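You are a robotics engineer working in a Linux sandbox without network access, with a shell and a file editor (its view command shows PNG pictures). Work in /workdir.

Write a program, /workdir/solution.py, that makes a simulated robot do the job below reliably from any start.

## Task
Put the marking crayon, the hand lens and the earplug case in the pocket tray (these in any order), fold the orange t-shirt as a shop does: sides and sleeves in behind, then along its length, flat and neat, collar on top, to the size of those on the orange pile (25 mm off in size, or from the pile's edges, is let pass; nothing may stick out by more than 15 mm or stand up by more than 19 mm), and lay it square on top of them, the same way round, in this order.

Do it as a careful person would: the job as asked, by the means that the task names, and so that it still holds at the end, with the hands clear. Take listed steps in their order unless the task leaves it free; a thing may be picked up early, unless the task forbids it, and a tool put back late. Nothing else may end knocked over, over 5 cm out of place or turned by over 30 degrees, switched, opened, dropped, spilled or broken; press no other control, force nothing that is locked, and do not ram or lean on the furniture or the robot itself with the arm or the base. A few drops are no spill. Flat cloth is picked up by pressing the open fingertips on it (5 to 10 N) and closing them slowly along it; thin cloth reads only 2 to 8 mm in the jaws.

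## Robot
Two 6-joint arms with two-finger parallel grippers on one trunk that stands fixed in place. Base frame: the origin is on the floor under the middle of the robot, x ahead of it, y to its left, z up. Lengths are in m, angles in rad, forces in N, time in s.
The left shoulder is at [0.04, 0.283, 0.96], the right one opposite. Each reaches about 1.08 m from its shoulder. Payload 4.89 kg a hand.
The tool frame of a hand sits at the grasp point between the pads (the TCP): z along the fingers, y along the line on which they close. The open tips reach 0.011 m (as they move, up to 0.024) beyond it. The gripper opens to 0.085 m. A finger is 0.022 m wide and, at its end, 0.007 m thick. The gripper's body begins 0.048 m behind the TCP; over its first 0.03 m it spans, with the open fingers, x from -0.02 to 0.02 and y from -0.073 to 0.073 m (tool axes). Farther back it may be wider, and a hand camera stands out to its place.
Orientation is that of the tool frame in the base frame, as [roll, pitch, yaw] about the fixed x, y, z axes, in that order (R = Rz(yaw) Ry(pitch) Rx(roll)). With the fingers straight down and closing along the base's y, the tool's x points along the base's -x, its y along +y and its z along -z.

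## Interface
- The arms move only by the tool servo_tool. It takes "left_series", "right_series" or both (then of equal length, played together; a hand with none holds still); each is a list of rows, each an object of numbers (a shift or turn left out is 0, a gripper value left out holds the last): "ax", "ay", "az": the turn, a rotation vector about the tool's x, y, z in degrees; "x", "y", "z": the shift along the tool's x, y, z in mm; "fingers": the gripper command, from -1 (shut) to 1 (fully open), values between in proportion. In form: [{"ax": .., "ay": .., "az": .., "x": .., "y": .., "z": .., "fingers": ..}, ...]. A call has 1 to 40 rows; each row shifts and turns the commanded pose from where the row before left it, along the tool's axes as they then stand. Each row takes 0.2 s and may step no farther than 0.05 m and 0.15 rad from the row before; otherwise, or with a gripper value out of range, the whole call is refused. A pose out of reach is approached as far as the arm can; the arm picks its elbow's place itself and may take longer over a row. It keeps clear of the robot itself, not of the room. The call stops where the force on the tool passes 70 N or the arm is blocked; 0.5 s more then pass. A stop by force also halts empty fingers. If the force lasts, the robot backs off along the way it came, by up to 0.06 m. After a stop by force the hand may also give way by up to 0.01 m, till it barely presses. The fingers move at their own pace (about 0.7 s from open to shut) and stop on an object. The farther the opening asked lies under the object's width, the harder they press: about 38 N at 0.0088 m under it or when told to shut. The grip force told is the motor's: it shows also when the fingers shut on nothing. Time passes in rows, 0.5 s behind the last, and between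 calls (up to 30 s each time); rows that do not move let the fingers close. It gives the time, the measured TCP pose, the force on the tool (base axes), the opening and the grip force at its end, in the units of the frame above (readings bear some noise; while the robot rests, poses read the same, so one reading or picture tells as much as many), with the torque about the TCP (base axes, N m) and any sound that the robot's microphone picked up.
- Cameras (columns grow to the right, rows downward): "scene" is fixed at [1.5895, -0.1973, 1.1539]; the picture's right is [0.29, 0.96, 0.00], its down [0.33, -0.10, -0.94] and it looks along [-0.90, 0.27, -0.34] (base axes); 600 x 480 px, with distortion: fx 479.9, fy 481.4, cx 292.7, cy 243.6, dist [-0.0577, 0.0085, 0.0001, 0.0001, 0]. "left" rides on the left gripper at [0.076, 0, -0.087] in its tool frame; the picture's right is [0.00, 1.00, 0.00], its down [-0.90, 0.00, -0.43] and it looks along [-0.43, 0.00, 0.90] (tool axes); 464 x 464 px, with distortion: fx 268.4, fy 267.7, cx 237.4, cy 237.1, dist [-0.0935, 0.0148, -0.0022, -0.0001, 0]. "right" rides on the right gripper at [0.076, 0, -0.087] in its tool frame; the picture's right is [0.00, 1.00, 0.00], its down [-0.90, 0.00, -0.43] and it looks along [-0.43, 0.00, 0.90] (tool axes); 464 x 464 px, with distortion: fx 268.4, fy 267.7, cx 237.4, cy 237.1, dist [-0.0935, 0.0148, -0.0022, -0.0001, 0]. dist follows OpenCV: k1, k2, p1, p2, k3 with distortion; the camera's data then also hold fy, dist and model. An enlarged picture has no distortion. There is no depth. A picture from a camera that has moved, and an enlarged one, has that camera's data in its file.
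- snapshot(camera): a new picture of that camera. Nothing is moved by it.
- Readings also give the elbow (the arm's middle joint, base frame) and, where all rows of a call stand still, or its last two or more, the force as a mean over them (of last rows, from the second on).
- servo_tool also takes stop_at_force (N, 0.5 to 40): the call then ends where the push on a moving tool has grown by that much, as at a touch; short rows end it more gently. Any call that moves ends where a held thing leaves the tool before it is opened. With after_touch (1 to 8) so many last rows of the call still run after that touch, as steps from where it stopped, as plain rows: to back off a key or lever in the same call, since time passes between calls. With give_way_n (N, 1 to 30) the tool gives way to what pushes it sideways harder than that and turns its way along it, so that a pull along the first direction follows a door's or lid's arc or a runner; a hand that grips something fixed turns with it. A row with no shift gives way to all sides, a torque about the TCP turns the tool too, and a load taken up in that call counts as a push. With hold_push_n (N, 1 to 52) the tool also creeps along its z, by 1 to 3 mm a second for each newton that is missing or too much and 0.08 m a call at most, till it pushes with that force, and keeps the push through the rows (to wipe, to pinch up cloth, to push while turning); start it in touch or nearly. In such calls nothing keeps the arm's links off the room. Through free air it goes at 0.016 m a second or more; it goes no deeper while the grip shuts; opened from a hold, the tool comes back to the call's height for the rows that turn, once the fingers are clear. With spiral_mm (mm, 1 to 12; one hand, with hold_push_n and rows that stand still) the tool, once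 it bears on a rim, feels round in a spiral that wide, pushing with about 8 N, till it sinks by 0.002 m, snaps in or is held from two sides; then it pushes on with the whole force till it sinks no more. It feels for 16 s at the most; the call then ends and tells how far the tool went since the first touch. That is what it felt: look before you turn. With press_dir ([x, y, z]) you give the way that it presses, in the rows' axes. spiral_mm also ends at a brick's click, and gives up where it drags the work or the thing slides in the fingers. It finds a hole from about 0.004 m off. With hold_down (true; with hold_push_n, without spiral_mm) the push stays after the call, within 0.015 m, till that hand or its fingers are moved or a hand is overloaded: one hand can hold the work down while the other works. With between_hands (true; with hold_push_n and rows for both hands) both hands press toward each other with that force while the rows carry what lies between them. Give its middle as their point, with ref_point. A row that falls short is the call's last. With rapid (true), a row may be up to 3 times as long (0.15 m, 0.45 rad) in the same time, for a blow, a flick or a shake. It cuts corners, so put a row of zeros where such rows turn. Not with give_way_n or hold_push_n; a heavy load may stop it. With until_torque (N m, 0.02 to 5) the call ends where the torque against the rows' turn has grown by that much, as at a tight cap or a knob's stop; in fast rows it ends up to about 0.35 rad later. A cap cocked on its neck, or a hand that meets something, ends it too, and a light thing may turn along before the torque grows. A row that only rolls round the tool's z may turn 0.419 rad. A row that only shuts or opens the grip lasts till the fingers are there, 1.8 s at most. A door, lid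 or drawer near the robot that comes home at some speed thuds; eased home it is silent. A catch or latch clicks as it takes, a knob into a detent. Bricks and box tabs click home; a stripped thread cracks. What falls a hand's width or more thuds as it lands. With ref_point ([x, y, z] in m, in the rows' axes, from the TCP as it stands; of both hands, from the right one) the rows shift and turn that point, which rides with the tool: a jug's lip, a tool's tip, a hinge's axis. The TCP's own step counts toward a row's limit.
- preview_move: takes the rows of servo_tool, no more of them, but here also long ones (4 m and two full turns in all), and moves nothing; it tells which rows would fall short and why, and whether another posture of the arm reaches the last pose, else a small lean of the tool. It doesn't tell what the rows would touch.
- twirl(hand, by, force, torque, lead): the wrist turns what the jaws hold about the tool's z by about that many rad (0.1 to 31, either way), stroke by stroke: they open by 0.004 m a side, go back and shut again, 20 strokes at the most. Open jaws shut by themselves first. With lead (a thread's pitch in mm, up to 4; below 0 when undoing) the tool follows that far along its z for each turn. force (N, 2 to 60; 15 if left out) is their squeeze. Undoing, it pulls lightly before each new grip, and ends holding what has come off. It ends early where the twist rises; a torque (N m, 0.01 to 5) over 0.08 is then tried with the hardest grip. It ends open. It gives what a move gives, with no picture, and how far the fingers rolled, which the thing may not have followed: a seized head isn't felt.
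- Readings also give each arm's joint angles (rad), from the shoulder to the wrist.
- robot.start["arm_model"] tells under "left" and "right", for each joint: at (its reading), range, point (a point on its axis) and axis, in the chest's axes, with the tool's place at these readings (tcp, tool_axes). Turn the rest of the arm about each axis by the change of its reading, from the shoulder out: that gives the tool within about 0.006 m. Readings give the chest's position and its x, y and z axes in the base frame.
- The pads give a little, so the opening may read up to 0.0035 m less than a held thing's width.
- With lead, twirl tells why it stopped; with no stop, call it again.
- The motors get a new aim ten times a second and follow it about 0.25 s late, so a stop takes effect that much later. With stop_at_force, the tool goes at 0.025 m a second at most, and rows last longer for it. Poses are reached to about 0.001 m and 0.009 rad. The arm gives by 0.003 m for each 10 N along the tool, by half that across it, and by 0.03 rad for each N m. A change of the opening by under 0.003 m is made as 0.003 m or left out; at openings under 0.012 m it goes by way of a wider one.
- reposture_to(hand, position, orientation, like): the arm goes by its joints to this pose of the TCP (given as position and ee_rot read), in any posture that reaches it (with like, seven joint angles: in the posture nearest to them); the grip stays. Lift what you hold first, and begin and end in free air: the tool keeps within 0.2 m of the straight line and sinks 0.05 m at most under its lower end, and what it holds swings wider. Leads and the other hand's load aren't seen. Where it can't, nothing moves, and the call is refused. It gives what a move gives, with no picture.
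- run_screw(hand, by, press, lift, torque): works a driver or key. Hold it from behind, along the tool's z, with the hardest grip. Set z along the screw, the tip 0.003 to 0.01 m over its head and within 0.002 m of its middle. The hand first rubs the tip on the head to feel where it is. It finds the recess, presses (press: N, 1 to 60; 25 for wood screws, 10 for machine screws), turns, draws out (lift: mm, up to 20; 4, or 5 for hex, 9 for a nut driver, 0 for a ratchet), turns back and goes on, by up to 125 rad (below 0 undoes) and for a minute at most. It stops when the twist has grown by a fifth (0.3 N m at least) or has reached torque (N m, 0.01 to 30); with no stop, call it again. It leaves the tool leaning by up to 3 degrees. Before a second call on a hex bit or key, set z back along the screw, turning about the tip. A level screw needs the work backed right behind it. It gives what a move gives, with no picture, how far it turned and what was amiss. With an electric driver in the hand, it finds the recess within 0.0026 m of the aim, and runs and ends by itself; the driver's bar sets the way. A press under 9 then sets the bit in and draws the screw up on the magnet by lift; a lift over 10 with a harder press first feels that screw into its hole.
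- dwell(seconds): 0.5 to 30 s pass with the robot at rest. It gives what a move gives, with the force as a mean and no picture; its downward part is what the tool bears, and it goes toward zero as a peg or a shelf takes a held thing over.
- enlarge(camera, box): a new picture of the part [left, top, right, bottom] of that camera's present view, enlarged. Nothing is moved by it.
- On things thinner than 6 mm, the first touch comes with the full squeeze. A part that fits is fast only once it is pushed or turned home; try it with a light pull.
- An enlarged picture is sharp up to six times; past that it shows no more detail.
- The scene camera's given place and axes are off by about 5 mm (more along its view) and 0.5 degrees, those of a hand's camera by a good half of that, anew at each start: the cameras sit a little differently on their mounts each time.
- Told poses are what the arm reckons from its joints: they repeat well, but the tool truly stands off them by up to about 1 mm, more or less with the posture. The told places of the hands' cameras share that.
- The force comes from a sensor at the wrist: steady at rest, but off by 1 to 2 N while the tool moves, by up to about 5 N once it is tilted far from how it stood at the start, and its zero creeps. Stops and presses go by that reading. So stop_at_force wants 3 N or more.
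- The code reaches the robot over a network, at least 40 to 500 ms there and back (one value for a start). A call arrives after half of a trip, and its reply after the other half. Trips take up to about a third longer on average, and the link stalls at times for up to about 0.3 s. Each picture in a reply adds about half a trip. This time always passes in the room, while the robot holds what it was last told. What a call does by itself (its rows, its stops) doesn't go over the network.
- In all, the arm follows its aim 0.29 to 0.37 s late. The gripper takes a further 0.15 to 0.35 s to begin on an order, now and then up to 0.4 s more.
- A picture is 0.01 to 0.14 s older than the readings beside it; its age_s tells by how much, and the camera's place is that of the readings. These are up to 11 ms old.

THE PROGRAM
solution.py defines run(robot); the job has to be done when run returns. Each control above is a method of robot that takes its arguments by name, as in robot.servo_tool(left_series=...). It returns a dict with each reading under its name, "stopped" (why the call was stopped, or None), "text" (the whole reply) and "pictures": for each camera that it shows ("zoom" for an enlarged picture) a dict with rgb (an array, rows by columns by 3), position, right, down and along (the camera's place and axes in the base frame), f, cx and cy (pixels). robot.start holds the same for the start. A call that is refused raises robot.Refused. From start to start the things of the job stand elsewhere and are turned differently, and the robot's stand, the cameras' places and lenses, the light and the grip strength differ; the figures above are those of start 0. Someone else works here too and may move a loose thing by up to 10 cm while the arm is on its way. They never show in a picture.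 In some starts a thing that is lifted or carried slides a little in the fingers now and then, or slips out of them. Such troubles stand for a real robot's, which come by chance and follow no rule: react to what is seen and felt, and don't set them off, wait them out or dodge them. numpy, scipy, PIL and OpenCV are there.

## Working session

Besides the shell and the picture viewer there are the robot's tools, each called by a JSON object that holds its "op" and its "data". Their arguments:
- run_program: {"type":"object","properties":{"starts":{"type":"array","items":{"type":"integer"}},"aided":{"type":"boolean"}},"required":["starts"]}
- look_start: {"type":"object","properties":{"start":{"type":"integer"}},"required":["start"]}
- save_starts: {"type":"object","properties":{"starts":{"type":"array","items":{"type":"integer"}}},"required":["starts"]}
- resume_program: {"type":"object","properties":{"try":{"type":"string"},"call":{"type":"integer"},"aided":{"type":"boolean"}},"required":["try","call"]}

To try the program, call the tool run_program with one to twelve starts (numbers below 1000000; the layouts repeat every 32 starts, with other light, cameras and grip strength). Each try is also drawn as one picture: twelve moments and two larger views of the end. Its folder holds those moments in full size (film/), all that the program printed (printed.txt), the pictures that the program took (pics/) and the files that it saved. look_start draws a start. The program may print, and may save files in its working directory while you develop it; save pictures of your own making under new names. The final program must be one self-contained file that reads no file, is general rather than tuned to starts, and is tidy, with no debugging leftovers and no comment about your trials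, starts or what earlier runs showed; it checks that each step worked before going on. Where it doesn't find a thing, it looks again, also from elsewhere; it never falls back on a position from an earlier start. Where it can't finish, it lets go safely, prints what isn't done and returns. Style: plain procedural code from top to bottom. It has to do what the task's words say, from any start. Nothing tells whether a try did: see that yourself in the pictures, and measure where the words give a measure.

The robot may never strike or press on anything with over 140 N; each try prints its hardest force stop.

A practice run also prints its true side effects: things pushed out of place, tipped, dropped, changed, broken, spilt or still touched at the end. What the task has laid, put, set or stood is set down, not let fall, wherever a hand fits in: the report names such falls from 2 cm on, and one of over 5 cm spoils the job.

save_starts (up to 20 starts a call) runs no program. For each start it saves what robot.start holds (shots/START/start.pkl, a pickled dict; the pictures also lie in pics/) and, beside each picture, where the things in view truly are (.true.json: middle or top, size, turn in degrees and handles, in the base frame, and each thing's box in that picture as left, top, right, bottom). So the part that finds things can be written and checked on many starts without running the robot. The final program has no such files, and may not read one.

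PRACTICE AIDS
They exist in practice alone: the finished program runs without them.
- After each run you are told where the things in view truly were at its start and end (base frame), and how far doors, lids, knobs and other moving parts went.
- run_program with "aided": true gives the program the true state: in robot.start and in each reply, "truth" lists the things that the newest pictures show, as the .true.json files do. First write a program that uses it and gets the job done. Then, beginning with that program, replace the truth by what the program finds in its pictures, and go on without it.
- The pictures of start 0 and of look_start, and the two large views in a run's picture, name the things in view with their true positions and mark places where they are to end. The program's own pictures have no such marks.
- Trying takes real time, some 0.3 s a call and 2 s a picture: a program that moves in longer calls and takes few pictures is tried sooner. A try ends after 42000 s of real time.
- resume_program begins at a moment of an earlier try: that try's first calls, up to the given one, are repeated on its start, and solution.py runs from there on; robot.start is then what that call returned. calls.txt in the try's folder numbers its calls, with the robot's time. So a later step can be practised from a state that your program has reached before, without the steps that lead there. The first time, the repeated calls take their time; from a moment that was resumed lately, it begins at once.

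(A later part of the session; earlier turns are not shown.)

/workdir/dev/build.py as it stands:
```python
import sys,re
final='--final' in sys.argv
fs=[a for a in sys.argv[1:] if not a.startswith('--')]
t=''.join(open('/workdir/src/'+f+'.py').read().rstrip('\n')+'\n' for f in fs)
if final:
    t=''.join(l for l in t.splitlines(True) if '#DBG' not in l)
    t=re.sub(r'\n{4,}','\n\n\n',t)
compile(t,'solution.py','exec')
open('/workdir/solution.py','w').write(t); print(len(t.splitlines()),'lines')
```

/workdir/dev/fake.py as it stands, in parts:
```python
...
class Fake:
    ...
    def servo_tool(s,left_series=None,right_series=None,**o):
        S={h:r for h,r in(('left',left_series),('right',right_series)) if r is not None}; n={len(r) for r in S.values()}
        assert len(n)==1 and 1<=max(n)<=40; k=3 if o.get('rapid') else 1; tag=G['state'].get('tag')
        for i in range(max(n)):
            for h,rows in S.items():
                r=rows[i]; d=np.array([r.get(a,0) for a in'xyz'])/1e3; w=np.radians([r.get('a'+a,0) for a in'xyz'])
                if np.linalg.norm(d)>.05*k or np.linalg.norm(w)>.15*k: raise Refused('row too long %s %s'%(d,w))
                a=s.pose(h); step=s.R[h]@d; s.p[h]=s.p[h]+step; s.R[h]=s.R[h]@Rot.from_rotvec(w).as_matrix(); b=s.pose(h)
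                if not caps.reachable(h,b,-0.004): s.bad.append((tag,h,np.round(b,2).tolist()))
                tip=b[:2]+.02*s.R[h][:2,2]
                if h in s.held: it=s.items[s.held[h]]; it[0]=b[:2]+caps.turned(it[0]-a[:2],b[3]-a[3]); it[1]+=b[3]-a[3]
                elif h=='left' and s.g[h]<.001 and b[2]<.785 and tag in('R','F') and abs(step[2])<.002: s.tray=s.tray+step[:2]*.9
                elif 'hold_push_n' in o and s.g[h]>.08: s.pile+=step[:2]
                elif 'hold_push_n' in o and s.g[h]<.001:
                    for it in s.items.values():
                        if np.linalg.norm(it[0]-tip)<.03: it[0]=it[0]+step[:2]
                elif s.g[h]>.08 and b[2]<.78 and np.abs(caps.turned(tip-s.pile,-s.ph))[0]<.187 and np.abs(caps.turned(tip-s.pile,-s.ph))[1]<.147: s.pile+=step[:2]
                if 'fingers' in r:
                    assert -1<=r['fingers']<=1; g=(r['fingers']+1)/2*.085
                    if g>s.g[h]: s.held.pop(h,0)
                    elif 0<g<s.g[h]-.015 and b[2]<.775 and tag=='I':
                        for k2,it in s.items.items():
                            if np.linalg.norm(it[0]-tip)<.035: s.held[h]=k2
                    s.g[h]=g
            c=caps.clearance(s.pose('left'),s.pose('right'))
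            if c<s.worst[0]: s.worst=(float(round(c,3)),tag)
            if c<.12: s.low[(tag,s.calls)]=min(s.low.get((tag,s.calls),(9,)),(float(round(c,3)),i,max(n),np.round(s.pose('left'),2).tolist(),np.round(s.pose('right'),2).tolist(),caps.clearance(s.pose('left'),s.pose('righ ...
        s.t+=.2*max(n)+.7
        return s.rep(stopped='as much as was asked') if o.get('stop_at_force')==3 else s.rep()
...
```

```bash
cd /workdir; cat src/e_run.py; python3 dev/build.py a_base b_vision c_items d_cloth e_run; (for g in "0 5 2 4" "7 16 18 3" "8 28 17 6" "14 9 21 30"; do python3 dev/fake.py $g > "tmp/fk_${g// /_}.txt" 2>&1 & done; wait); cat tmp/fk_*_*_*_*.txt | cut -c1-420
```

```text
# ---------------------------------------------------------------- the job


def check_stack():
    """Looks whether the shirt lies print up, the right way round and within the outline that the bare pile had."""
    below = state["pile"]
    view = top_view([look_over(below["centre"], "right")], state["pile_height"], (0.4, 1.16, -1.0, 0.9))
    cv2.imwrite("E.png", np.clip(view["rgb"][..., ::-1] * 170, 0, 255).astype(np.uint8)); film("E")  #DBG
    cloth = opened(view, coloured(view, "orange"), 0.006)
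    outside = area_of(view, cloth & ~inside(below, view["xy"], 0.028))
    printed = view["xy"][coloured(view, "purple") & inside(below, view["xy"])]
    log("stack", outside, len(printed), below)  #DBG
    stereo("S1")  #DBG
    if outside > 0.001 or len(printed) < 200 or (printed.mean(0) - below["centre"]) @ unit(below["heading"]) > 0.03:
        raise Trouble("the shirt does not lie square and face up on the pile")


def peek(tag):  #DBG
    state["tag"] = tag; c = state["pile"]["centre"]  #DBG
    travel({"right": leaned("right", make_pose((c[0] + 0.08, c[1]), 1.05))}); picture("right"); film(tag)  #DBG
def stereo(tag):  #DBG
    state["tag"] = tag; c = state["pile"]["centre"]  #DBG
    for dy in (-0.07, 0.07):  #DBG
        travel({"right": leaned("right", make_pose((min(c[0] - 0.03, 0.84), c[1] + dy), 1.08))}); picture("right")  #DBG
    film(tag)  #DBG
def touch_shirt(spots, height, step):
    """Brings the open fingertips down on the stacked shirt, takes them through these spots of the pile and lifts them."""
    pile, gap = state["pile"], 0.07
    poses = [level_tips("right", spot_of(pile, *spot), PILE_HEIGHT + height, pile["heading"], gap) for spot in spots]
    if any(pose is None for pose in poses):
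        return
    above = [leaned("right", raised(pose, 0.045)) for pose in poses]
    if np.linalg.norm(where("right")[:3] - above[0][:3]) > 0.2:
        travel({"right": above[0]}, {"right": gap})
    if move({"right": [above[0], *poses, above[-1]]}, step, {"right": gap}):
        move({"right": [leaned("right", raised(where("right"), 0.045))]})


def smooth_collar():
    """Strokes from the chest toward the collar, just clear of flat cloth, which lays down whatever is turned back."""
    travel({"left": parking("left")}, {"left": FULL_GAP})
    for height in (0.035, 0.029):
        peek("S0%d" % (height * 1000))  #DBG
        for across in (0.075, -0.075):
            touch_shirt([(0.055, across), (0.2, across)], height, 0.02)


def pat_flat():
    """Pats the stacked shirt down with the fingertips, row by row from its chest to its fold."""
    stereo("S2")  #DBG
    for row, along in enumerate((0.05, 0.0, -0.05, -0.1, -0.14)):
        for across in ((0.077, -0.077), (-0.045, 0.045))[row % 2]:
            touch_shirt([(along, across)] * 2, 0.01, 0.03)
    stereo("S3")  #DBG


def return_pile(home):
    state["tag"] = "F"  #DBG
    look_at_pile(state["pile"]["centre"])
    push_pile(home)
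    if np.linalg.norm(state["pile"]["centre"] - home["centre"]) > 0.045:
        raise Trouble("the pile is not back in its place")


def return_tray(home):
    state["tag"] = "F"  #DBG
    look_at_tray(state["tray"]["centre"])
    slide_tray(home["centre"])
    if np.linalg.norm(state["tray"]["centre"] - home["centre"]) > 0.045:
        raise Trouble("the tray is not back in its place")


def clear_hands():
    travel({hand: parking(hand) for hand in HANDS}, {hand: FULL_GAP for hand in HANDS})


def attempt(step, *arguments):
    """Runs a part of the job. If it cannot be finished, lets go safely and says so."""
    try:
        step(*arguments)
        return True
    except (Trouble, state["robot"].Refused) as trouble:
        print("Not done:", trouble)
        log("FAIL", trouble, st()); film("X")  #DBG
    except Exception:  #DBG
        import traceback; log("FAIL", traceback.format_exc()[-700:], st()); film("X")  #DBG
    if step is not lay_down:
        attempt(lay_down)
    return False


def run(robot):
    state.update(robot=robot, reply=robot.start, gap={hand: FULL_GAP for hand in HANDS})
    state["aim"] = {hand: measured(hand) for hand in HANDS}
    state["t0"] = time.time(); i = int(os.getcwd().split("start")[-1]) // 32 % 12  #DBG
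    V.update(cap=5400, ewipe=(0.05, 0.1)[i % 2])  #DBG
    log(i, V)  #DBG
    if attempt(find_places):
        attempt(stow_items)
        pile, tray = state["pile"], state["tray"]
        state["tag"] = "R"  #DBG
        stacked = attempt(fold_shirt)
        if stacked:
            attempt(smooth_collar)
            state["tag"] = "E"  #DBG
            attempt(check_stack)
        attempt(return_pile, pile)
        if stacked:
            attempt(pat_flat)
        attempt(return_tray, tray)
    attempt(clear_hands)
1461 lines
Not done: the tray is not back in its place
0 sim 387 s, 273 calls, clear (0.06, 'D') unreach 0 [] hem 0.32 slides 0 looks 5 ['[30|381.0] FAIL the tray is not back in its place l [0.654 0.384 1.22 ] F[0, -3, 0] g85.0/30 | r [ 0.5  -0.6   1.08] F[0, 3, 0] g85.0/30'] 01234
5 sim 311 s, 223 calls, clear (0.064, 'D') unreach 0 [] hem 0.43 slides 0 looks 3 [] 01234
2 sim 386 s, 273 calls, clear (0.06, 'D') unreach 0 [] hem 0.32 slides 0 looks 5 [] 01234
Not done: the tray is not back in its place
4 sim 407 s, 289 calls, clear (0.074, 'D') unreach 0 [] hem 0.21 slides 0 looks 6 ['[30|401.0] FAIL the tray is not back in its place l [0.7   0.268 1.22 ] F[0, -3, 0] g85.0/30 | r [ 0.5  -0.6   1.08] F[0, 3, 0] g85.0/30'] 01234
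14 sim 306 s, 220 calls, clear (0.049, 'D') unreach 0 [] hem 0.36 slides 0 looks 3 [] 01234
Not done: the tray is not back in its place
9 sim 405 s, 289 calls, clear (0.064, 'D') unreach 0 [] hem 0.30 slides 0 looks 6 ['[30|398.4] FAIL the tray is not back in its place l [0.671 0.397 1.22 ] F[0, -3, 0] g85.0/30 | r [ 0.5  -0.6   1.08] F[0, 3, 0] g85.0/30'] 01234
21 sim 400 s, 284 calls, clear (0.088, 'D') unreach 0 [] hem 0.21 slides 0 looks 6 [] 01234
30 sim 397 s, 284 calls, clear (0.086, 'D') unreach 0 [] hem 0.21 slides 0 looks 6 [] 01234
Not done: the tray is not back in its place
7 sim 407 s, 289 calls, clear (0.086, 'D') unreach 0 [] hem 0.21 slides 0 looks 6 ['[29|400.4] FAIL the tray is not back in its place l [0.639 0.293 1.22 ] F[0, -3, 0] g85.0/30 | r [ 0.5  -0.6   1.08] F[0, 3, 0] g85.0/30'] 01234
Not done: the tray is not back in its place
16 sim 413 s, 289 calls, clear (0.086, 'D') unreach 0 [] hem 0.21 slides 0 looks 6 ['[30|406.4] FAIL the tray is not back in its place l [0.591 0.258 1.22 ] F[0, -3, 0] g85.0/30 | r [ 0.5  -0.6   1.08] F[0, 3, 0] g85.0/30'] 01234
Not done: the tray is not back in its place
18 sim 411 s, 292 calls, clear (0.074, 'D') unreach 0 [] hem 0.21 slides 0 looks 6 ['[30|404.7] FAIL the tray is not back in its place l [0.739 0.286 1.22 ] F[0, -3, 0] g85.0/30 | r [ 0.5  -0.6   1.08] F[0, 3, 0] g85.0/30'] 01234
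Not done: the tray is not back in its place
3 sim 417 s, 292 calls, clear (0.083, 'D') unreach 0 [] hem 0.18 slides 0 looks 6 ['[27|410.3] FAIL the tray is not back in its place l [0.585 0.202 1.22 ] F[0, -3, 0] g85.0/30 | r [ 0.5  -0.6   1.08] F[0, 3, 0] g85.0/30'] 01234
Not done: the tray is not back in its place
8 sim 409 s, 291 calls, clear (0.082, 'D') unreach 0 [] hem 0.19 slides 0 looks 6 ['[26|402.4] FAIL the tray is not back in its place l [0.723 0.2   1.22 ] F[0, -3, 0] g85.0/30 | r [ 0.5  -0.6   1.08] F[0, 3, 0] g85.0/30'] 01234
Not done: the tray is not back in its place
28 sim 413 s, 294 calls, clear (0.074, 'D') unreach 0 [] hem 0.20 slides 0 looks 6 ['[30|407.1] FAIL the tray is not back in its place l [0.755 0.246 1.22 ] F[0, -3, 0] g85.0/30 | r [ 0.5  -0.6   1.08] F[0, 3, 0] g85.0/30'] 01234
Not done: the tray is not back in its place
17 sim 420 s, 302 calls, clear (0.074, 'D') unreach 0 [] hem 0.21 slides 1 looks 7 ['[32|414.3] FAIL the tray is not back in its place l [0.7   0.265 1.22 ] F[0, -3, 0] g85.0/30 | r [ 0.5  -0.6   1.08] F[0, 3, 0] g85.0/30'] 01234
6 sim 373 s, 266 calls, clear (0.059, 'D') unreach 0 [] hem 0.26 slides 0 looks 6 [] 01234
```

```bash
cd /workdir; python3 - <<'EOF'
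p='dev/fake.py'; s=open(p).read()
s=s.replace("""                elif 'hold_push_n' in o and s.g[h]>.08: s.pile""","""                elif h=='left' and s.g[h]>.08 and b[2]<.785 and tag=='F' and step[1]<0 and tip[1]<np.sort(s.tray[:,1])[2:].mean()+.011: s.tray=s.tray+step[:2]
                elif 'hold_push_n' in o and s.g[h]>.08: s.pile""")
open(p,'w').write(s)
EOF
(for g in "0 4" "7 16" "8 28" "17 9"; do python3 dev/fake.py $g > "tmp/fq_${g// /_}.txt" 2>&1 & done; wait); cat tmp/fq_*.txt | cut -c1-300; grep -n "tray" tmp/fake_start0/log.txt | cut -c1-220 | tail -8; rm -rf tmp/src_019; cp -r src tmp/src_019; python3 -c "
L=[5,2,16,18,4,7,3,8,28,17,0,14]
print([1536+32*i+l for i,l in enumerate(L)])"
```

```text
0 sim 360 s, 254 calls, clear (0.06, 'D') unreach 0 [] hem 0.32 slides 0 looks 5 [] 01234
4 sim 379 s, 270 calls, clear (0.074, 'D') unreach 0 [] hem 0.21 slides 0 looks 6 [] 01234
17 sim 393 s, 283 calls, clear (0.074, 'D') unreach 0 [] hem 0.21 slides 1 looks 7 [] 01234
9 sim 378 s, 270 calls, clear (0.064, 'D') unreach 0 [] hem 0.30 slides 0 looks 6 [] 01234
7 sim 380 s, 270 calls, clear (0.086, 'D') unreach 0 [] hem 0.21 slides 0 looks 6 [] 01234
16 sim 385 s, 270 calls, clear (0.086, 'D') unreach 0 [] hem 0.21 slides 0 looks 6 [] 01234
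8 sim 380 s, 272 calls, clear (0.082, 'D') unreach 0 [] hem 0.19 slides 0 looks 6 [] 01234
28 sim 385 s, 275 calls, clear (0.074, 'D') unreach 0 [] hem 0.20 slides 0 looks 6 [] 01234
63:[21|188.8] strip {'centre': [0.737, -0.028], 'heading': 88.958, 'length': 0.693, 'width': 0.282, 'stray': 0.001} [[-1, -1, -1, 0, 0, 1, 1, -1, 0, 0, 0, 1, 1, 0, 0, 0, 1, 1, 1, 0, 0, 0, 1, 1, 0, 0, 0, -1, -1, -1, 0, 0]
65:[21|188.8] strip {'centre': [0.737, -0.028], 'heading': 88.958, 'length': 0.693, 'width': 0.282, 'stray': 0.001} [[-1, -1, -1, 0, 0, 1, 1, -1, 0, 0, 0, 1, 1, 0, 0, 0, 1, 1, 1, 0, 0, 0, 1, 1, 0, 0, 0, -1, -1, -1, 0, 0]
74:[24|211.5] strip {'centre': [0.74, 0.07], 'heading': 89.262, 'length': 0.394, 'width': 0.291, 'stray': 0.002} [[1, 2, 0, 0, 0, 1, 1, -1, -1, 0, 0, 0, 0, -1, -1, -1, -1], [1, 1, -1, -1, 0, 0, 0, 0, 1, -1, -1, -1, 0, 0,
76:[24|211.5] strip {'centre': [0.74, 0.07], 'heading': 89.262, 'length': 0.394, 'width': 0.291, 'stray': 0.002} [[1, 2, 0, 0, 0, 1, 1, -1, -1, 0, 0, 0, 0, -1, -1, -1, -1], [1, 1, -1, -1, 0, 0, 0, 0, 1, -1, -1, -1, 0, 0,
81:[25|227.3] strip {'centre': [0.738, 0.07], 'heading': 89.222, 'length': 0.39, 'width': 0.288, 'stray': 0.001} [[0, 0, 0, 1, 1, 1, 0, 0, 0, 0, 0, 1, -1, -1, 0, 0, 0], [0, 1, 1, -1, -1, 0, 0, 0, 0, -1, -1, -1, 0, 0, 0, 
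104:[31|346.5] tray {'centre': array([0.76070575, 0.46983673]), 'length': 0.22473989868164063, 'width': 0.1432686004638672, 'heading': 14.981632232666016}
105:[31|354.8] tray slid l [0.761 0.469 0.763] F[0, -3, 0] g85.0/30 | r [ 0.5  -0.6   1.08] F[0, 3, 0] g85.0/30
106:[32|358.0] tray {'centre': array([0.78455725, 0.38207312]), 'length': 0.22483995056152345, 'width': 0.14350538635253907, 'heading': 15.068489074707031}
[1541, 1570, 1616, 1650, 1668, 1703, 1731, 1768, 1820, 1841, 1856, 1902]
```

{"op": "run_program", "data": {"starts": [1541,1570,1616,1650,1668,1703,1731,1768,1820,1841,1856,1902], "aided": true}}

```text
start 1541: the program ran to its end; ended at 460 s after 254 calls; force stops 0; side effects: none; picture: runs/019_start1541/film.png
truly, at the start (base frame, m): marking crayon middle [0.685, -0.029, 0.748], turned 169.0 degrees; pocket tray top [0.777, 0.714, 0.744], turned -83.0 degrees; hand lens middle [0.959, 0.025, 0.749], turned 127.0 degrees; earplug case middle [0.875, 0.041, 0.75], turned 15.0 degrees; orange t-shirt middle [0.772, 0.305, 0.758], its own corners (two of the hem, then the upper outer ends) [[0.825, 0.563, 0.742], [0.84, 0.497, 0.742], [0.876, 0.42, 0.773], [0.699, 0.308, 0.768]], the middle of its top edge [0.805, 0.154, 0.755], 28% lying open; pocket tray middle [0.777, 0.714, 0.755], turned -83.0 degrees
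truly, at the end (base frame, m): marking crayon middle [0.714, 0.707, 0.752], turned 6.0 degrees; pocket tray top [0.777, 0.714, 0.744], turned -83.0 degrees; hand lens middle [0.837, 0.716, 0.753], turned 7.0 degrees; earplug case middle [0.774, 0.716, 0.754], turned -83.0 degrees; orange t-shirt middle [0.806, -0.255, 0.79], its own corners (two of the hem, then the upper outer ends) [[0.931, -0.209, 0.783], [0.902, -0.28, 0.793], [0.896, -0.197, 0.797], [0.852, -0.296, 0.787]], the middle of its top edge [0.982, -0.239, 0.784], 28% lying open; pocket tray middle [0.777, 0.714, 0.755], turned -83.0 degrees

start 1570: the program ran to its end; ended at 477 s after 263 calls; force stops 0; side effects: none; picture: runs/019_start1570/film.png
truly, at the start (base frame, m): marking crayon middle [0.684, -0.238, 0.748], turned -107.0 degrees; pocket tray top [0.789, 0.451, 0.744], turned -117.0 degrees; hand lens middle [0.913, -0.162, 0.749], turned -80.0 degrees; earplug case middle [0.801, -0.269, 0.75], turned 24.0 degrees; orange t-shirt middle [0.836, 0.035, 0.758], its own corners (two of the hem, then the upper outer ends) [[0.928, 0.282, 0.742], [0.933, 0.215, 0.742], [0.957, 0.133, 0.773], [0.764, 0.049, 0.768]], the middle of its top edge [0.846, -0.119, 0.755], 28% lying open; pocket tray middle [0.789, 0.451, 0.755], turned -117.0 degrees
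truly, at the end (base frame, m): marking crayon middle [0.731, 0.472, 0.752], turned -26.0 degrees; pocket tray top [0.789, 0.451, 0.744], turned -117.0 degrees; hand lens middle [0.841, 0.42, 0.753], turned -28.0 degrees; earplug case middle [0.787, 0.446, 0.754], turned 63.0 degrees; orange t-shirt middle [0.784, -0.498, 0.79], its own corners (two of the hem, then the upper outer ends) [[0.912, -0.463, 0.789], [0.894, -0.527, 0.791], [0.855, -0.444, 0.793], [0.849, -0.524, 0.786]], the middle of its top edge [0.962, -0.49, 0.781], 28% lying open; folded orange t-shirt middle [0.801, -0.504, 0.769], turned -89.0 degrees

start 1616: the program ran to its end; ended at 500 s after 291 calls; force stops 0; side effects: none; picture: runs/019_start1616/film.png
truly, at the start (base frame, m): marking crayon middle [0.724, -0.412, 0.748], turned 146.0 degrees; pocket tray top [0.721, 0.257, 0.744], turned -95.0 degrees; hand lens middle [0.946, -0.374, 0.749], turned 179.0 degrees; earplug case middle [0.864, -0.43, 0.75], turned -4.0 degrees; orange t-shirt middle [0.799, -0.08, 0.758], its own corners (two of the hem, then the upper outer ends) [[0.856, 0.178, 0.742], [0.87, 0.112, 0.742], [0.904, 0.033, 0.773], [0.725, -0.076, 0.768]], the middle of its top edge [0.83, -0.231, 0.755], 28% lying open; pocket tray middle [0.721, 0.257, 0.755], turned -95.0 degrees; folded orange t-shirt middle [0.867, -0.642, 0.769], turned -97.0 degrees; folded orange t-shirt middle [0.872, -0.643, 0.749], turned -99.0 degrees
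truly, at the end (base frame, m): marking crayon middle [0.66, 0.262, 0.752], turned 174.0 degrees; pocket tray top [0.721, 0.26, 0.744], turned -97.0 degrees; hand lens middle [0.778, 0.24, 0.753], turned 172.0 degrees; earplug case middle [0.721, 0.253, 0.754], turned 82.0 degrees; orange t-shirt middle [0.921, -0.638, 0.794], its own corners (two of the hem, then the upper outer ends) [[0.98, -0.617, 0.785], [0.96, -0.672, 0.794], [0.969, -0.59, 0.794], [0.934, -0.67, 0.792]], the middle of its top edge [1.08, -0.657, 0.742], 24% lying open
Not done: the shirt does not lie square and face up on the pile

start 1650: the program ran to its end; ended at 495 s after 281 calls; force stops 0; side effects: none; picture: runs/019_start1650/film.png
truly, at the start (base frame, m): marking crayon middle [0.736, -0.413, 0.748], turned 132.0 degrees; pocket tray top [0.868, 0.287, 0.744], turned -62.0 degrees; hand lens middle [0.973, -0.438, 0.749], turned 19.0 degrees; earplug case middle [0.839, -0.444, 0.75], turned 29.0 degrees; orange t-shirt middle [0.876, -0.108, 0.758], its own corners (two of the hem, then the upper outer ends) [[0.939, 0.149, 0.742], [0.952, 0.082, 0.742], [0.985, 0.003, 0.773], [0.803, -0.102, 0.768]], the middle of its top edge [0.903, -0.259, 0.755], 28% lying open
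truly, at the end (base frame, m): marking crayon middle [0.803, 0.259, 0.752], turned 28.0 degrees; pocket tray top [0.858, 0.296, 0.744], turned -64.0 degrees; hand lens middle [0.91, 0.317, 0.753], turned 21.0 degrees; earplug case middle [0.856, 0.29, 0.754], turned -64.0 degrees; orange t-shirt middle [0.847, -0.68, 0.79], its own corners (two of the hem, then the upper outer ends) [[1.0, -0.623, 0.784], [0.935, -0.73, 0.789], [0.872, -0.665, 0.802], [0.926, -0.596, 0.788]], the middle of its top edge [1.014, -0.686, 0.781], 28% lying open

start 1668: the program ran to its end; ended at 525 s after 321 calls; force stops 0; side effects: none; picture: runs/019_start1668/film.png
truly, at the start (base frame, m): marking crayon middle [0.772, -0.4, 0.748], turned -49.0 degrees; pocket tray top [0.83, 0.268, 0.744], turned -80.0 degrees; hand lens middle [0.957, -0.44, 0.749], turned -64.0 degrees; earplug case middle [0.954, -0.344, 0.75], turned -89.0 degrees; orange t-shirt middle [0.805, -0.083, 0.758], its own corners (two of the hem, then the upper outer ends) [[0.838, 0.179, 0.742], [0.858, 0.115, 0.742], [0.9, 0.04, 0.773], [0.732, -0.085, 0.768]], the middle of its top edge [0.85, -0.23, 0.755], 28% lying open; pocket tray middle [0.83, 0.268, 0.755], turned -80.0 degrees
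truly, at the end (base frame, m): marking crayon middle [0.76, 0.256, 0.752], turned -172.0 degrees; pocket tray top [0.823, 0.269, 0.744], turned -82.0 degrees; hand lens middle [0.88, 0.271, 0.753], turned -175.0 degrees; earplug case middle [0.819, 0.266, 0.754], turned -83.0 degrees; orange t-shirt middle [0.87, -0.703, 0.79], its own corners (two of the hem, then the upper outer ends) [[1.013, -0.612, 0.796], [0.986, -0.728, 0.786], [0.958, -0.667, 0.793], [0.924, -0.619, 0.79]], the middle of its top edge [1.04, -0.657, 0.781], 29% lying open

start 1703: the program ran to its end; ended at 488 s after 286 calls; force stops 0; side effects: none; picture: runs/019_start1703/film.png
truly, at the start (base frame, m): marking crayon middle [0.691, -0.407, 0.748], turned 162.0 degrees; pocket tray top [0.768, 0.293, 0.744], turned -74.0 degrees; hand lens middle [0.879, -0.386, 0.749], turned -143.0 degrees; earplug case middle [0.877, -0.456, 0.75], turned 3.0 degrees; orange t-shirt middle [0.749, -0.094, 0.758], its own corners (two of the hem, then the upper outer ends) [[0.8, 0.165, 0.742], [0.816, 0.099, 0.742], [0.852, 0.022, 0.773], [0.675, -0.091, 0.768]], the middle of its top edge [0.783, -0.244, 0.755], 28% lying open; pocket tray middle [0.768, 0.293, 0.755], turned -74.0 degrees
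truly, at the end (base frame, m): marking crayon middle [0.706, 0.267, 0.752], turned 15.0 degrees; pocket tray top [0.766, 0.292, 0.744], turned -75.0 degrees; hand lens middle [0.824, 0.298, 0.753], turned -168.0 degrees; earplug case middle [0.767, 0.283, 0.754], turned -75.0 degrees; orange t-shirt middle [0.816, -0.682, 0.79], its own corners (two of the hem, then the upper outer ends) [[0.931, -0.644, 0.788], [0.924, -0.714, 0.788], [0.882, -0.625, 0.793], [0.876, -0.701, 0.785]], the middle of its top edge [0.987, -0.649, 0.785], 28% lying open; blue depth block middle [0.61, 0.85, 0.763], turned -180.0 degrees

start 1731: the program ran to its end; ended at 486 s after 288 calls; force stops 0; side effects: none; picture: runs/019_start1731/film.png
truly, at the start (base frame, m): marking crayon middle [0.669, -0.456, 0.748], turned -101.0 degrees; pocket tray top [0.715, 0.202, 0.744], turned -95.0 degrees; hand lens middle [0.917, -0.369, 0.749], turned 50.0 degrees; earplug case middle [0.784, -0.479, 0.75], turned -30.0 degrees; orange t-shirt middle [0.775, -0.167, 0.758], its own corners (two of the hem, then the upper outer ends) [[0.85, 0.086, 0.742], [0.859, 0.019, 0.742], [0.888, -0.061, 0.773], [0.702, -0.158, 0.768]], the middle of its top edge [0.795, -0.32, 0.755], 28% lying open; pocket tray middle [0.715, 0.202, 0.755], turned -95.0 degrees
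truly, at the end (base frame, m): marking crayon middle [0.659, 0.186, 0.752], turned -1.0 degrees; pocket tray top [0.72, 0.198, 0.744], turned -94.0 degrees; hand lens middle [0.778, 0.176, 0.753], turned 171.0 degrees; earplug case middle [0.718, 0.185, 0.754], turned 86.0 degrees; orange t-shirt middle [0.815, -0.688, 0.79], its own corners (two of the hem, then the upper outer ends) [[0.93, -0.609, 0.79], [0.881, -0.773, 0.791], [0.904, -0.646, 0.797], [0.891, -0.719, 0.784]], the middle of its top edge [0.988, -0.691, 0.79], 28% lying open

start 1768: the program ran to its end; ended at 496 s after 277 calls; force stops 0; side effects: none; picture: runs/019_start1768/film.png
truly, at the start (base frame, m): marking crayon middle [0.701, -0.443, 0.748], turned -89.0 degrees; pocket tray top [0.852, 0.2, 0.744], turned -88.0 degrees; hand lens middle [0.954, -0.47, 0.749], turned -138.0 degrees; earplug case middle [0.866, -0.497, 0.75], turned -71.0 degrees; orange t-shirt middle [0.792, -0.133, 0.758], its own corners (two of the hem, then the upper outer ends) [[0.831, 0.125, 0.742], [0.85, 0.063, 0.742], [0.89, -0.013, 0.773], [0.718, -0.134, 0.768]], the middle of its top edge [0.833, -0.282, 0.755], 28% lying open; pocket tray middle [0.852, 0.2, 0.755], turned -88.0 degrees
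truly, at the end (base frame, m): marking crayon middle [0.784, 0.195, 0.752], turned -178.0 degrees; pocket tray top [0.846, 0.201, 0.744], turned -90.0 degrees; hand lens middle [0.906, 0.196, 0.753], turned -180.0 degrees; earplug case middle [0.845, 0.198, 0.754], turned -89.0 degrees; orange t-shirt middle [0.823, -0.736, 0.79], its own corners (two of the hem, then the upper outer ends) [[0.952, -0.684, 0.787], [0.94, -0.789, 0.785], [0.87, -0.69, 0.793], [0.89, -0.77, 0.784]], the middle of its top edge [1.004, -0.749, 0.781], 29% lying open

start 1820: the program ran to its end; ended at 543 s after 298 calls; force stops 0; side effects: none; picture: runs/019_start1820/film.png
truly, at the start (base frame, m): marking crayon middle [0.7, -0.449, 0.748], turned 177.0 degrees; pocket tray top [0.884, 0.245, 0.744], turned -69.0 degrees; hand lens middle [0.965, -0.41, 0.749], turned -136.0 degrees; earplug case middle [0.848, -0.477, 0.75], turned 28.0 degrees; orange t-shirt middle [0.798, -0.137, 0.758], its own corners (two of the hem, then the upper outer ends) [[0.863, 0.119, 0.742], [0.875, 0.053, 0.742], [0.907, -0.027, 0.773], [0.725, -0.13, 0.768]], the middle of its top edge [0.824, -0.289, 0.755], 28% lying open; pocket tray middle [0.884, 0.245, 0.755], turned -69.0 degrees
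truly, at the end (base frame, m): marking crayon middle [0.818, 0.229, 0.752], turned 21.0 degrees; pocket tray top [0.877, 0.252, 0.744], turned -70.0 degrees; hand lens middle [0.932, 0.269, 0.753], turned -161.0 degrees; earplug case middle [0.875, 0.25, 0.754], turned -71.0 degrees; orange t-shirt middle [0.835, -0.713, 0.791], its own corners (two of the hem, then the upper outer ends) [[0.974, -0.677, 0.784], [0.717, -0.588, 0.742], [0.886, -0.719, 0.78], [0.937, -0.648, 0.796]], the middle of its top edge [1.031, -0.71, 0.781], 29% lying open; blue depth block middle [0.66, 0.8, 0.763], turned 180.0 degrees; core piece middle [0.552, 0.875, 0.764], turned 180.0 degrees

start 1841: the program ran to its end; ended at 543 s after 319 calls; force stops 0; side effects: none; picture: runs/019_start1841/film.png
truly, at the start (base frame, m): marking crayon middle [0.855, -0.376, 0.748], turned -85.0 degrees; pocket tray top [0.829, 0.265, 0.744], turned -77.0 degrees; hand lens middle [1.074, -0.371, 0.749], turned 104.0 degrees; earplug case middle [0.957, -0.363, 0.75], turned 8.0 degrees; orange t-shirt middle [0.849, -0.101, 0.758], its own corners (two of the hem, then the upper outer ends) [[0.872, 0.162, 0.742], [0.894, 0.098, 0.742], [0.939, 0.025, 0.773], [0.776, -0.107, 0.768]], the middle of its top edge [0.899, -0.247, 0.755], 28% lying open; pocket tray middle [0.829, 0.265, 0.755], turned -77.0 degrees
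truly, at the end (base frame, m): marking crayon middle [0.771, 0.249, 0.752], turned -164.0 degrees; pocket tray top [0.829, 0.267, 0.744], turned -78.0 degrees; hand lens middle [0.886, 0.275, 0.753], turned 10.0 degrees; earplug case middle [0.828, 0.264, 0.754], turned -78.0 degrees; orange t-shirt middle [0.96, -0.657, 0.792], its own corners (two of the hem, then the upper outer ends) [[1.042, -0.574, 0.789], [1.013, -0.709, 0.792], [1.012, -0.609, 0.797], [1.018, -0.569, 0.791]], the middle of its top edge [1.103, -0.637, 0.75], 26% lying open; blue depth block middle [0.66, 0.85, 0.763], turned 180.0 degrees
Not done: the shirt does not lie square and face up on the pile

start 1856: the program ran to its end; ended at 476 s after 261 calls; force stops 0; side effects: none; picture: runs/019_start1856/film.png
truly, at the start (base frame, m): marking crayon middle [0.669, -0.332, 0.748], turned -85.0 degrees; pocket tray top [0.783, 0.383, 0.744], turned -75.0 degrees; hand lens middle [0.999, -0.248, 0.749], turned -101.0 degrees; earplug case middle [0.82, -0.289, 0.75], turned -13.0 degrees; orange t-shirt middle [0.755, 0.018, 0.758], its own corners (two of the hem, then the upper outer ends) [[0.799, 0.279, 0.742], [0.816, 0.213, 0.742], [0.855, 0.137, 0.773], [0.681, 0.019, 0.768]], the middle of its top edge [0.793, -0.131, 0.755], 28% lying open; folded orange t-shirt middle [0.849, -0.543, 0.769], turned -82.0 degrees; folded orange t-shirt middle [0.852, -0.531, 0.749], turned -85.0 degrees
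truly, at the end (base frame, m): marking crayon middle [0.721, 0.364, 0.752], turned -163.0 degrees; pocket tray top [0.783, 0.386, 0.744], turned -75.0 degrees; hand lens middle [0.84, 0.397, 0.753], turned -166.0 degrees; earplug case middle [0.782, 0.381, 0.754], turned -76.0 degrees; orange t-shirt middle [0.831, -0.529, 0.791], its own corners (two of the hem, then the upper outer ends) [[0.939, -0.473, 0.787], [0.932, -0.564, 0.789], [0.908, -0.473, 0.793], [0.876, -0.556, 0.791]], the middle of its top edge [0.978, -0.504, 0.781], 28% lying open

start 1902: the program ran to its end; ended at 472 s after 232 calls; force stops 0; side effects: none; picture: runs/019_start1902/film.png
truly, at the start (base frame, m): marking crayon middle [0.662, -0.17, 0.748], turned -59.0 degrees; pocket tray top [0.841, 0.492, 0.744], turned -83.0 degrees; hand lens middle [0.88, -0.125, 0.749], turned 170.0 degrees; earplug case middle [0.803, -0.204, 0.75], turned -18.0 degrees; orange t-shirt middle [0.749, 0.106, 0.758], its own corners (two of the hem, then the upper outer ends) [[0.791, 0.367, 0.742], [0.809, 0.302, 0.742], [0.848, 0.226, 0.773], [0.675, 0.106, 0.768]], the middle of its top edge [0.789, -0.043, 0.755], 28% lying open; pocket tray middle [0.841, 0.492, 0.755], turned -83.0 degrees
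truly, at the end (base frame, m): marking crayon middle [0.778, 0.483, 0.752], turned -173.0 degrees; pocket tray top [0.841, 0.492, 0.744], turned -83.0 degrees; hand lens middle [0.9, 0.495, 0.753], turned -173.0 degrees; earplug case middle [0.841, 0.49, 0.754], turned -83.0 degrees; orange t-shirt middle [0.897, -0.445, 0.791], its own corners (two of the hem, then the upper outer ends) [[1.039, -0.393, 0.797], [0.943, -0.524, 0.799], [1.004, -0.407, 0.794], [0.95, -0.473, 0.784]], the middle of its top edge [1.051, -0.416, 0.781], 28% lying open
```

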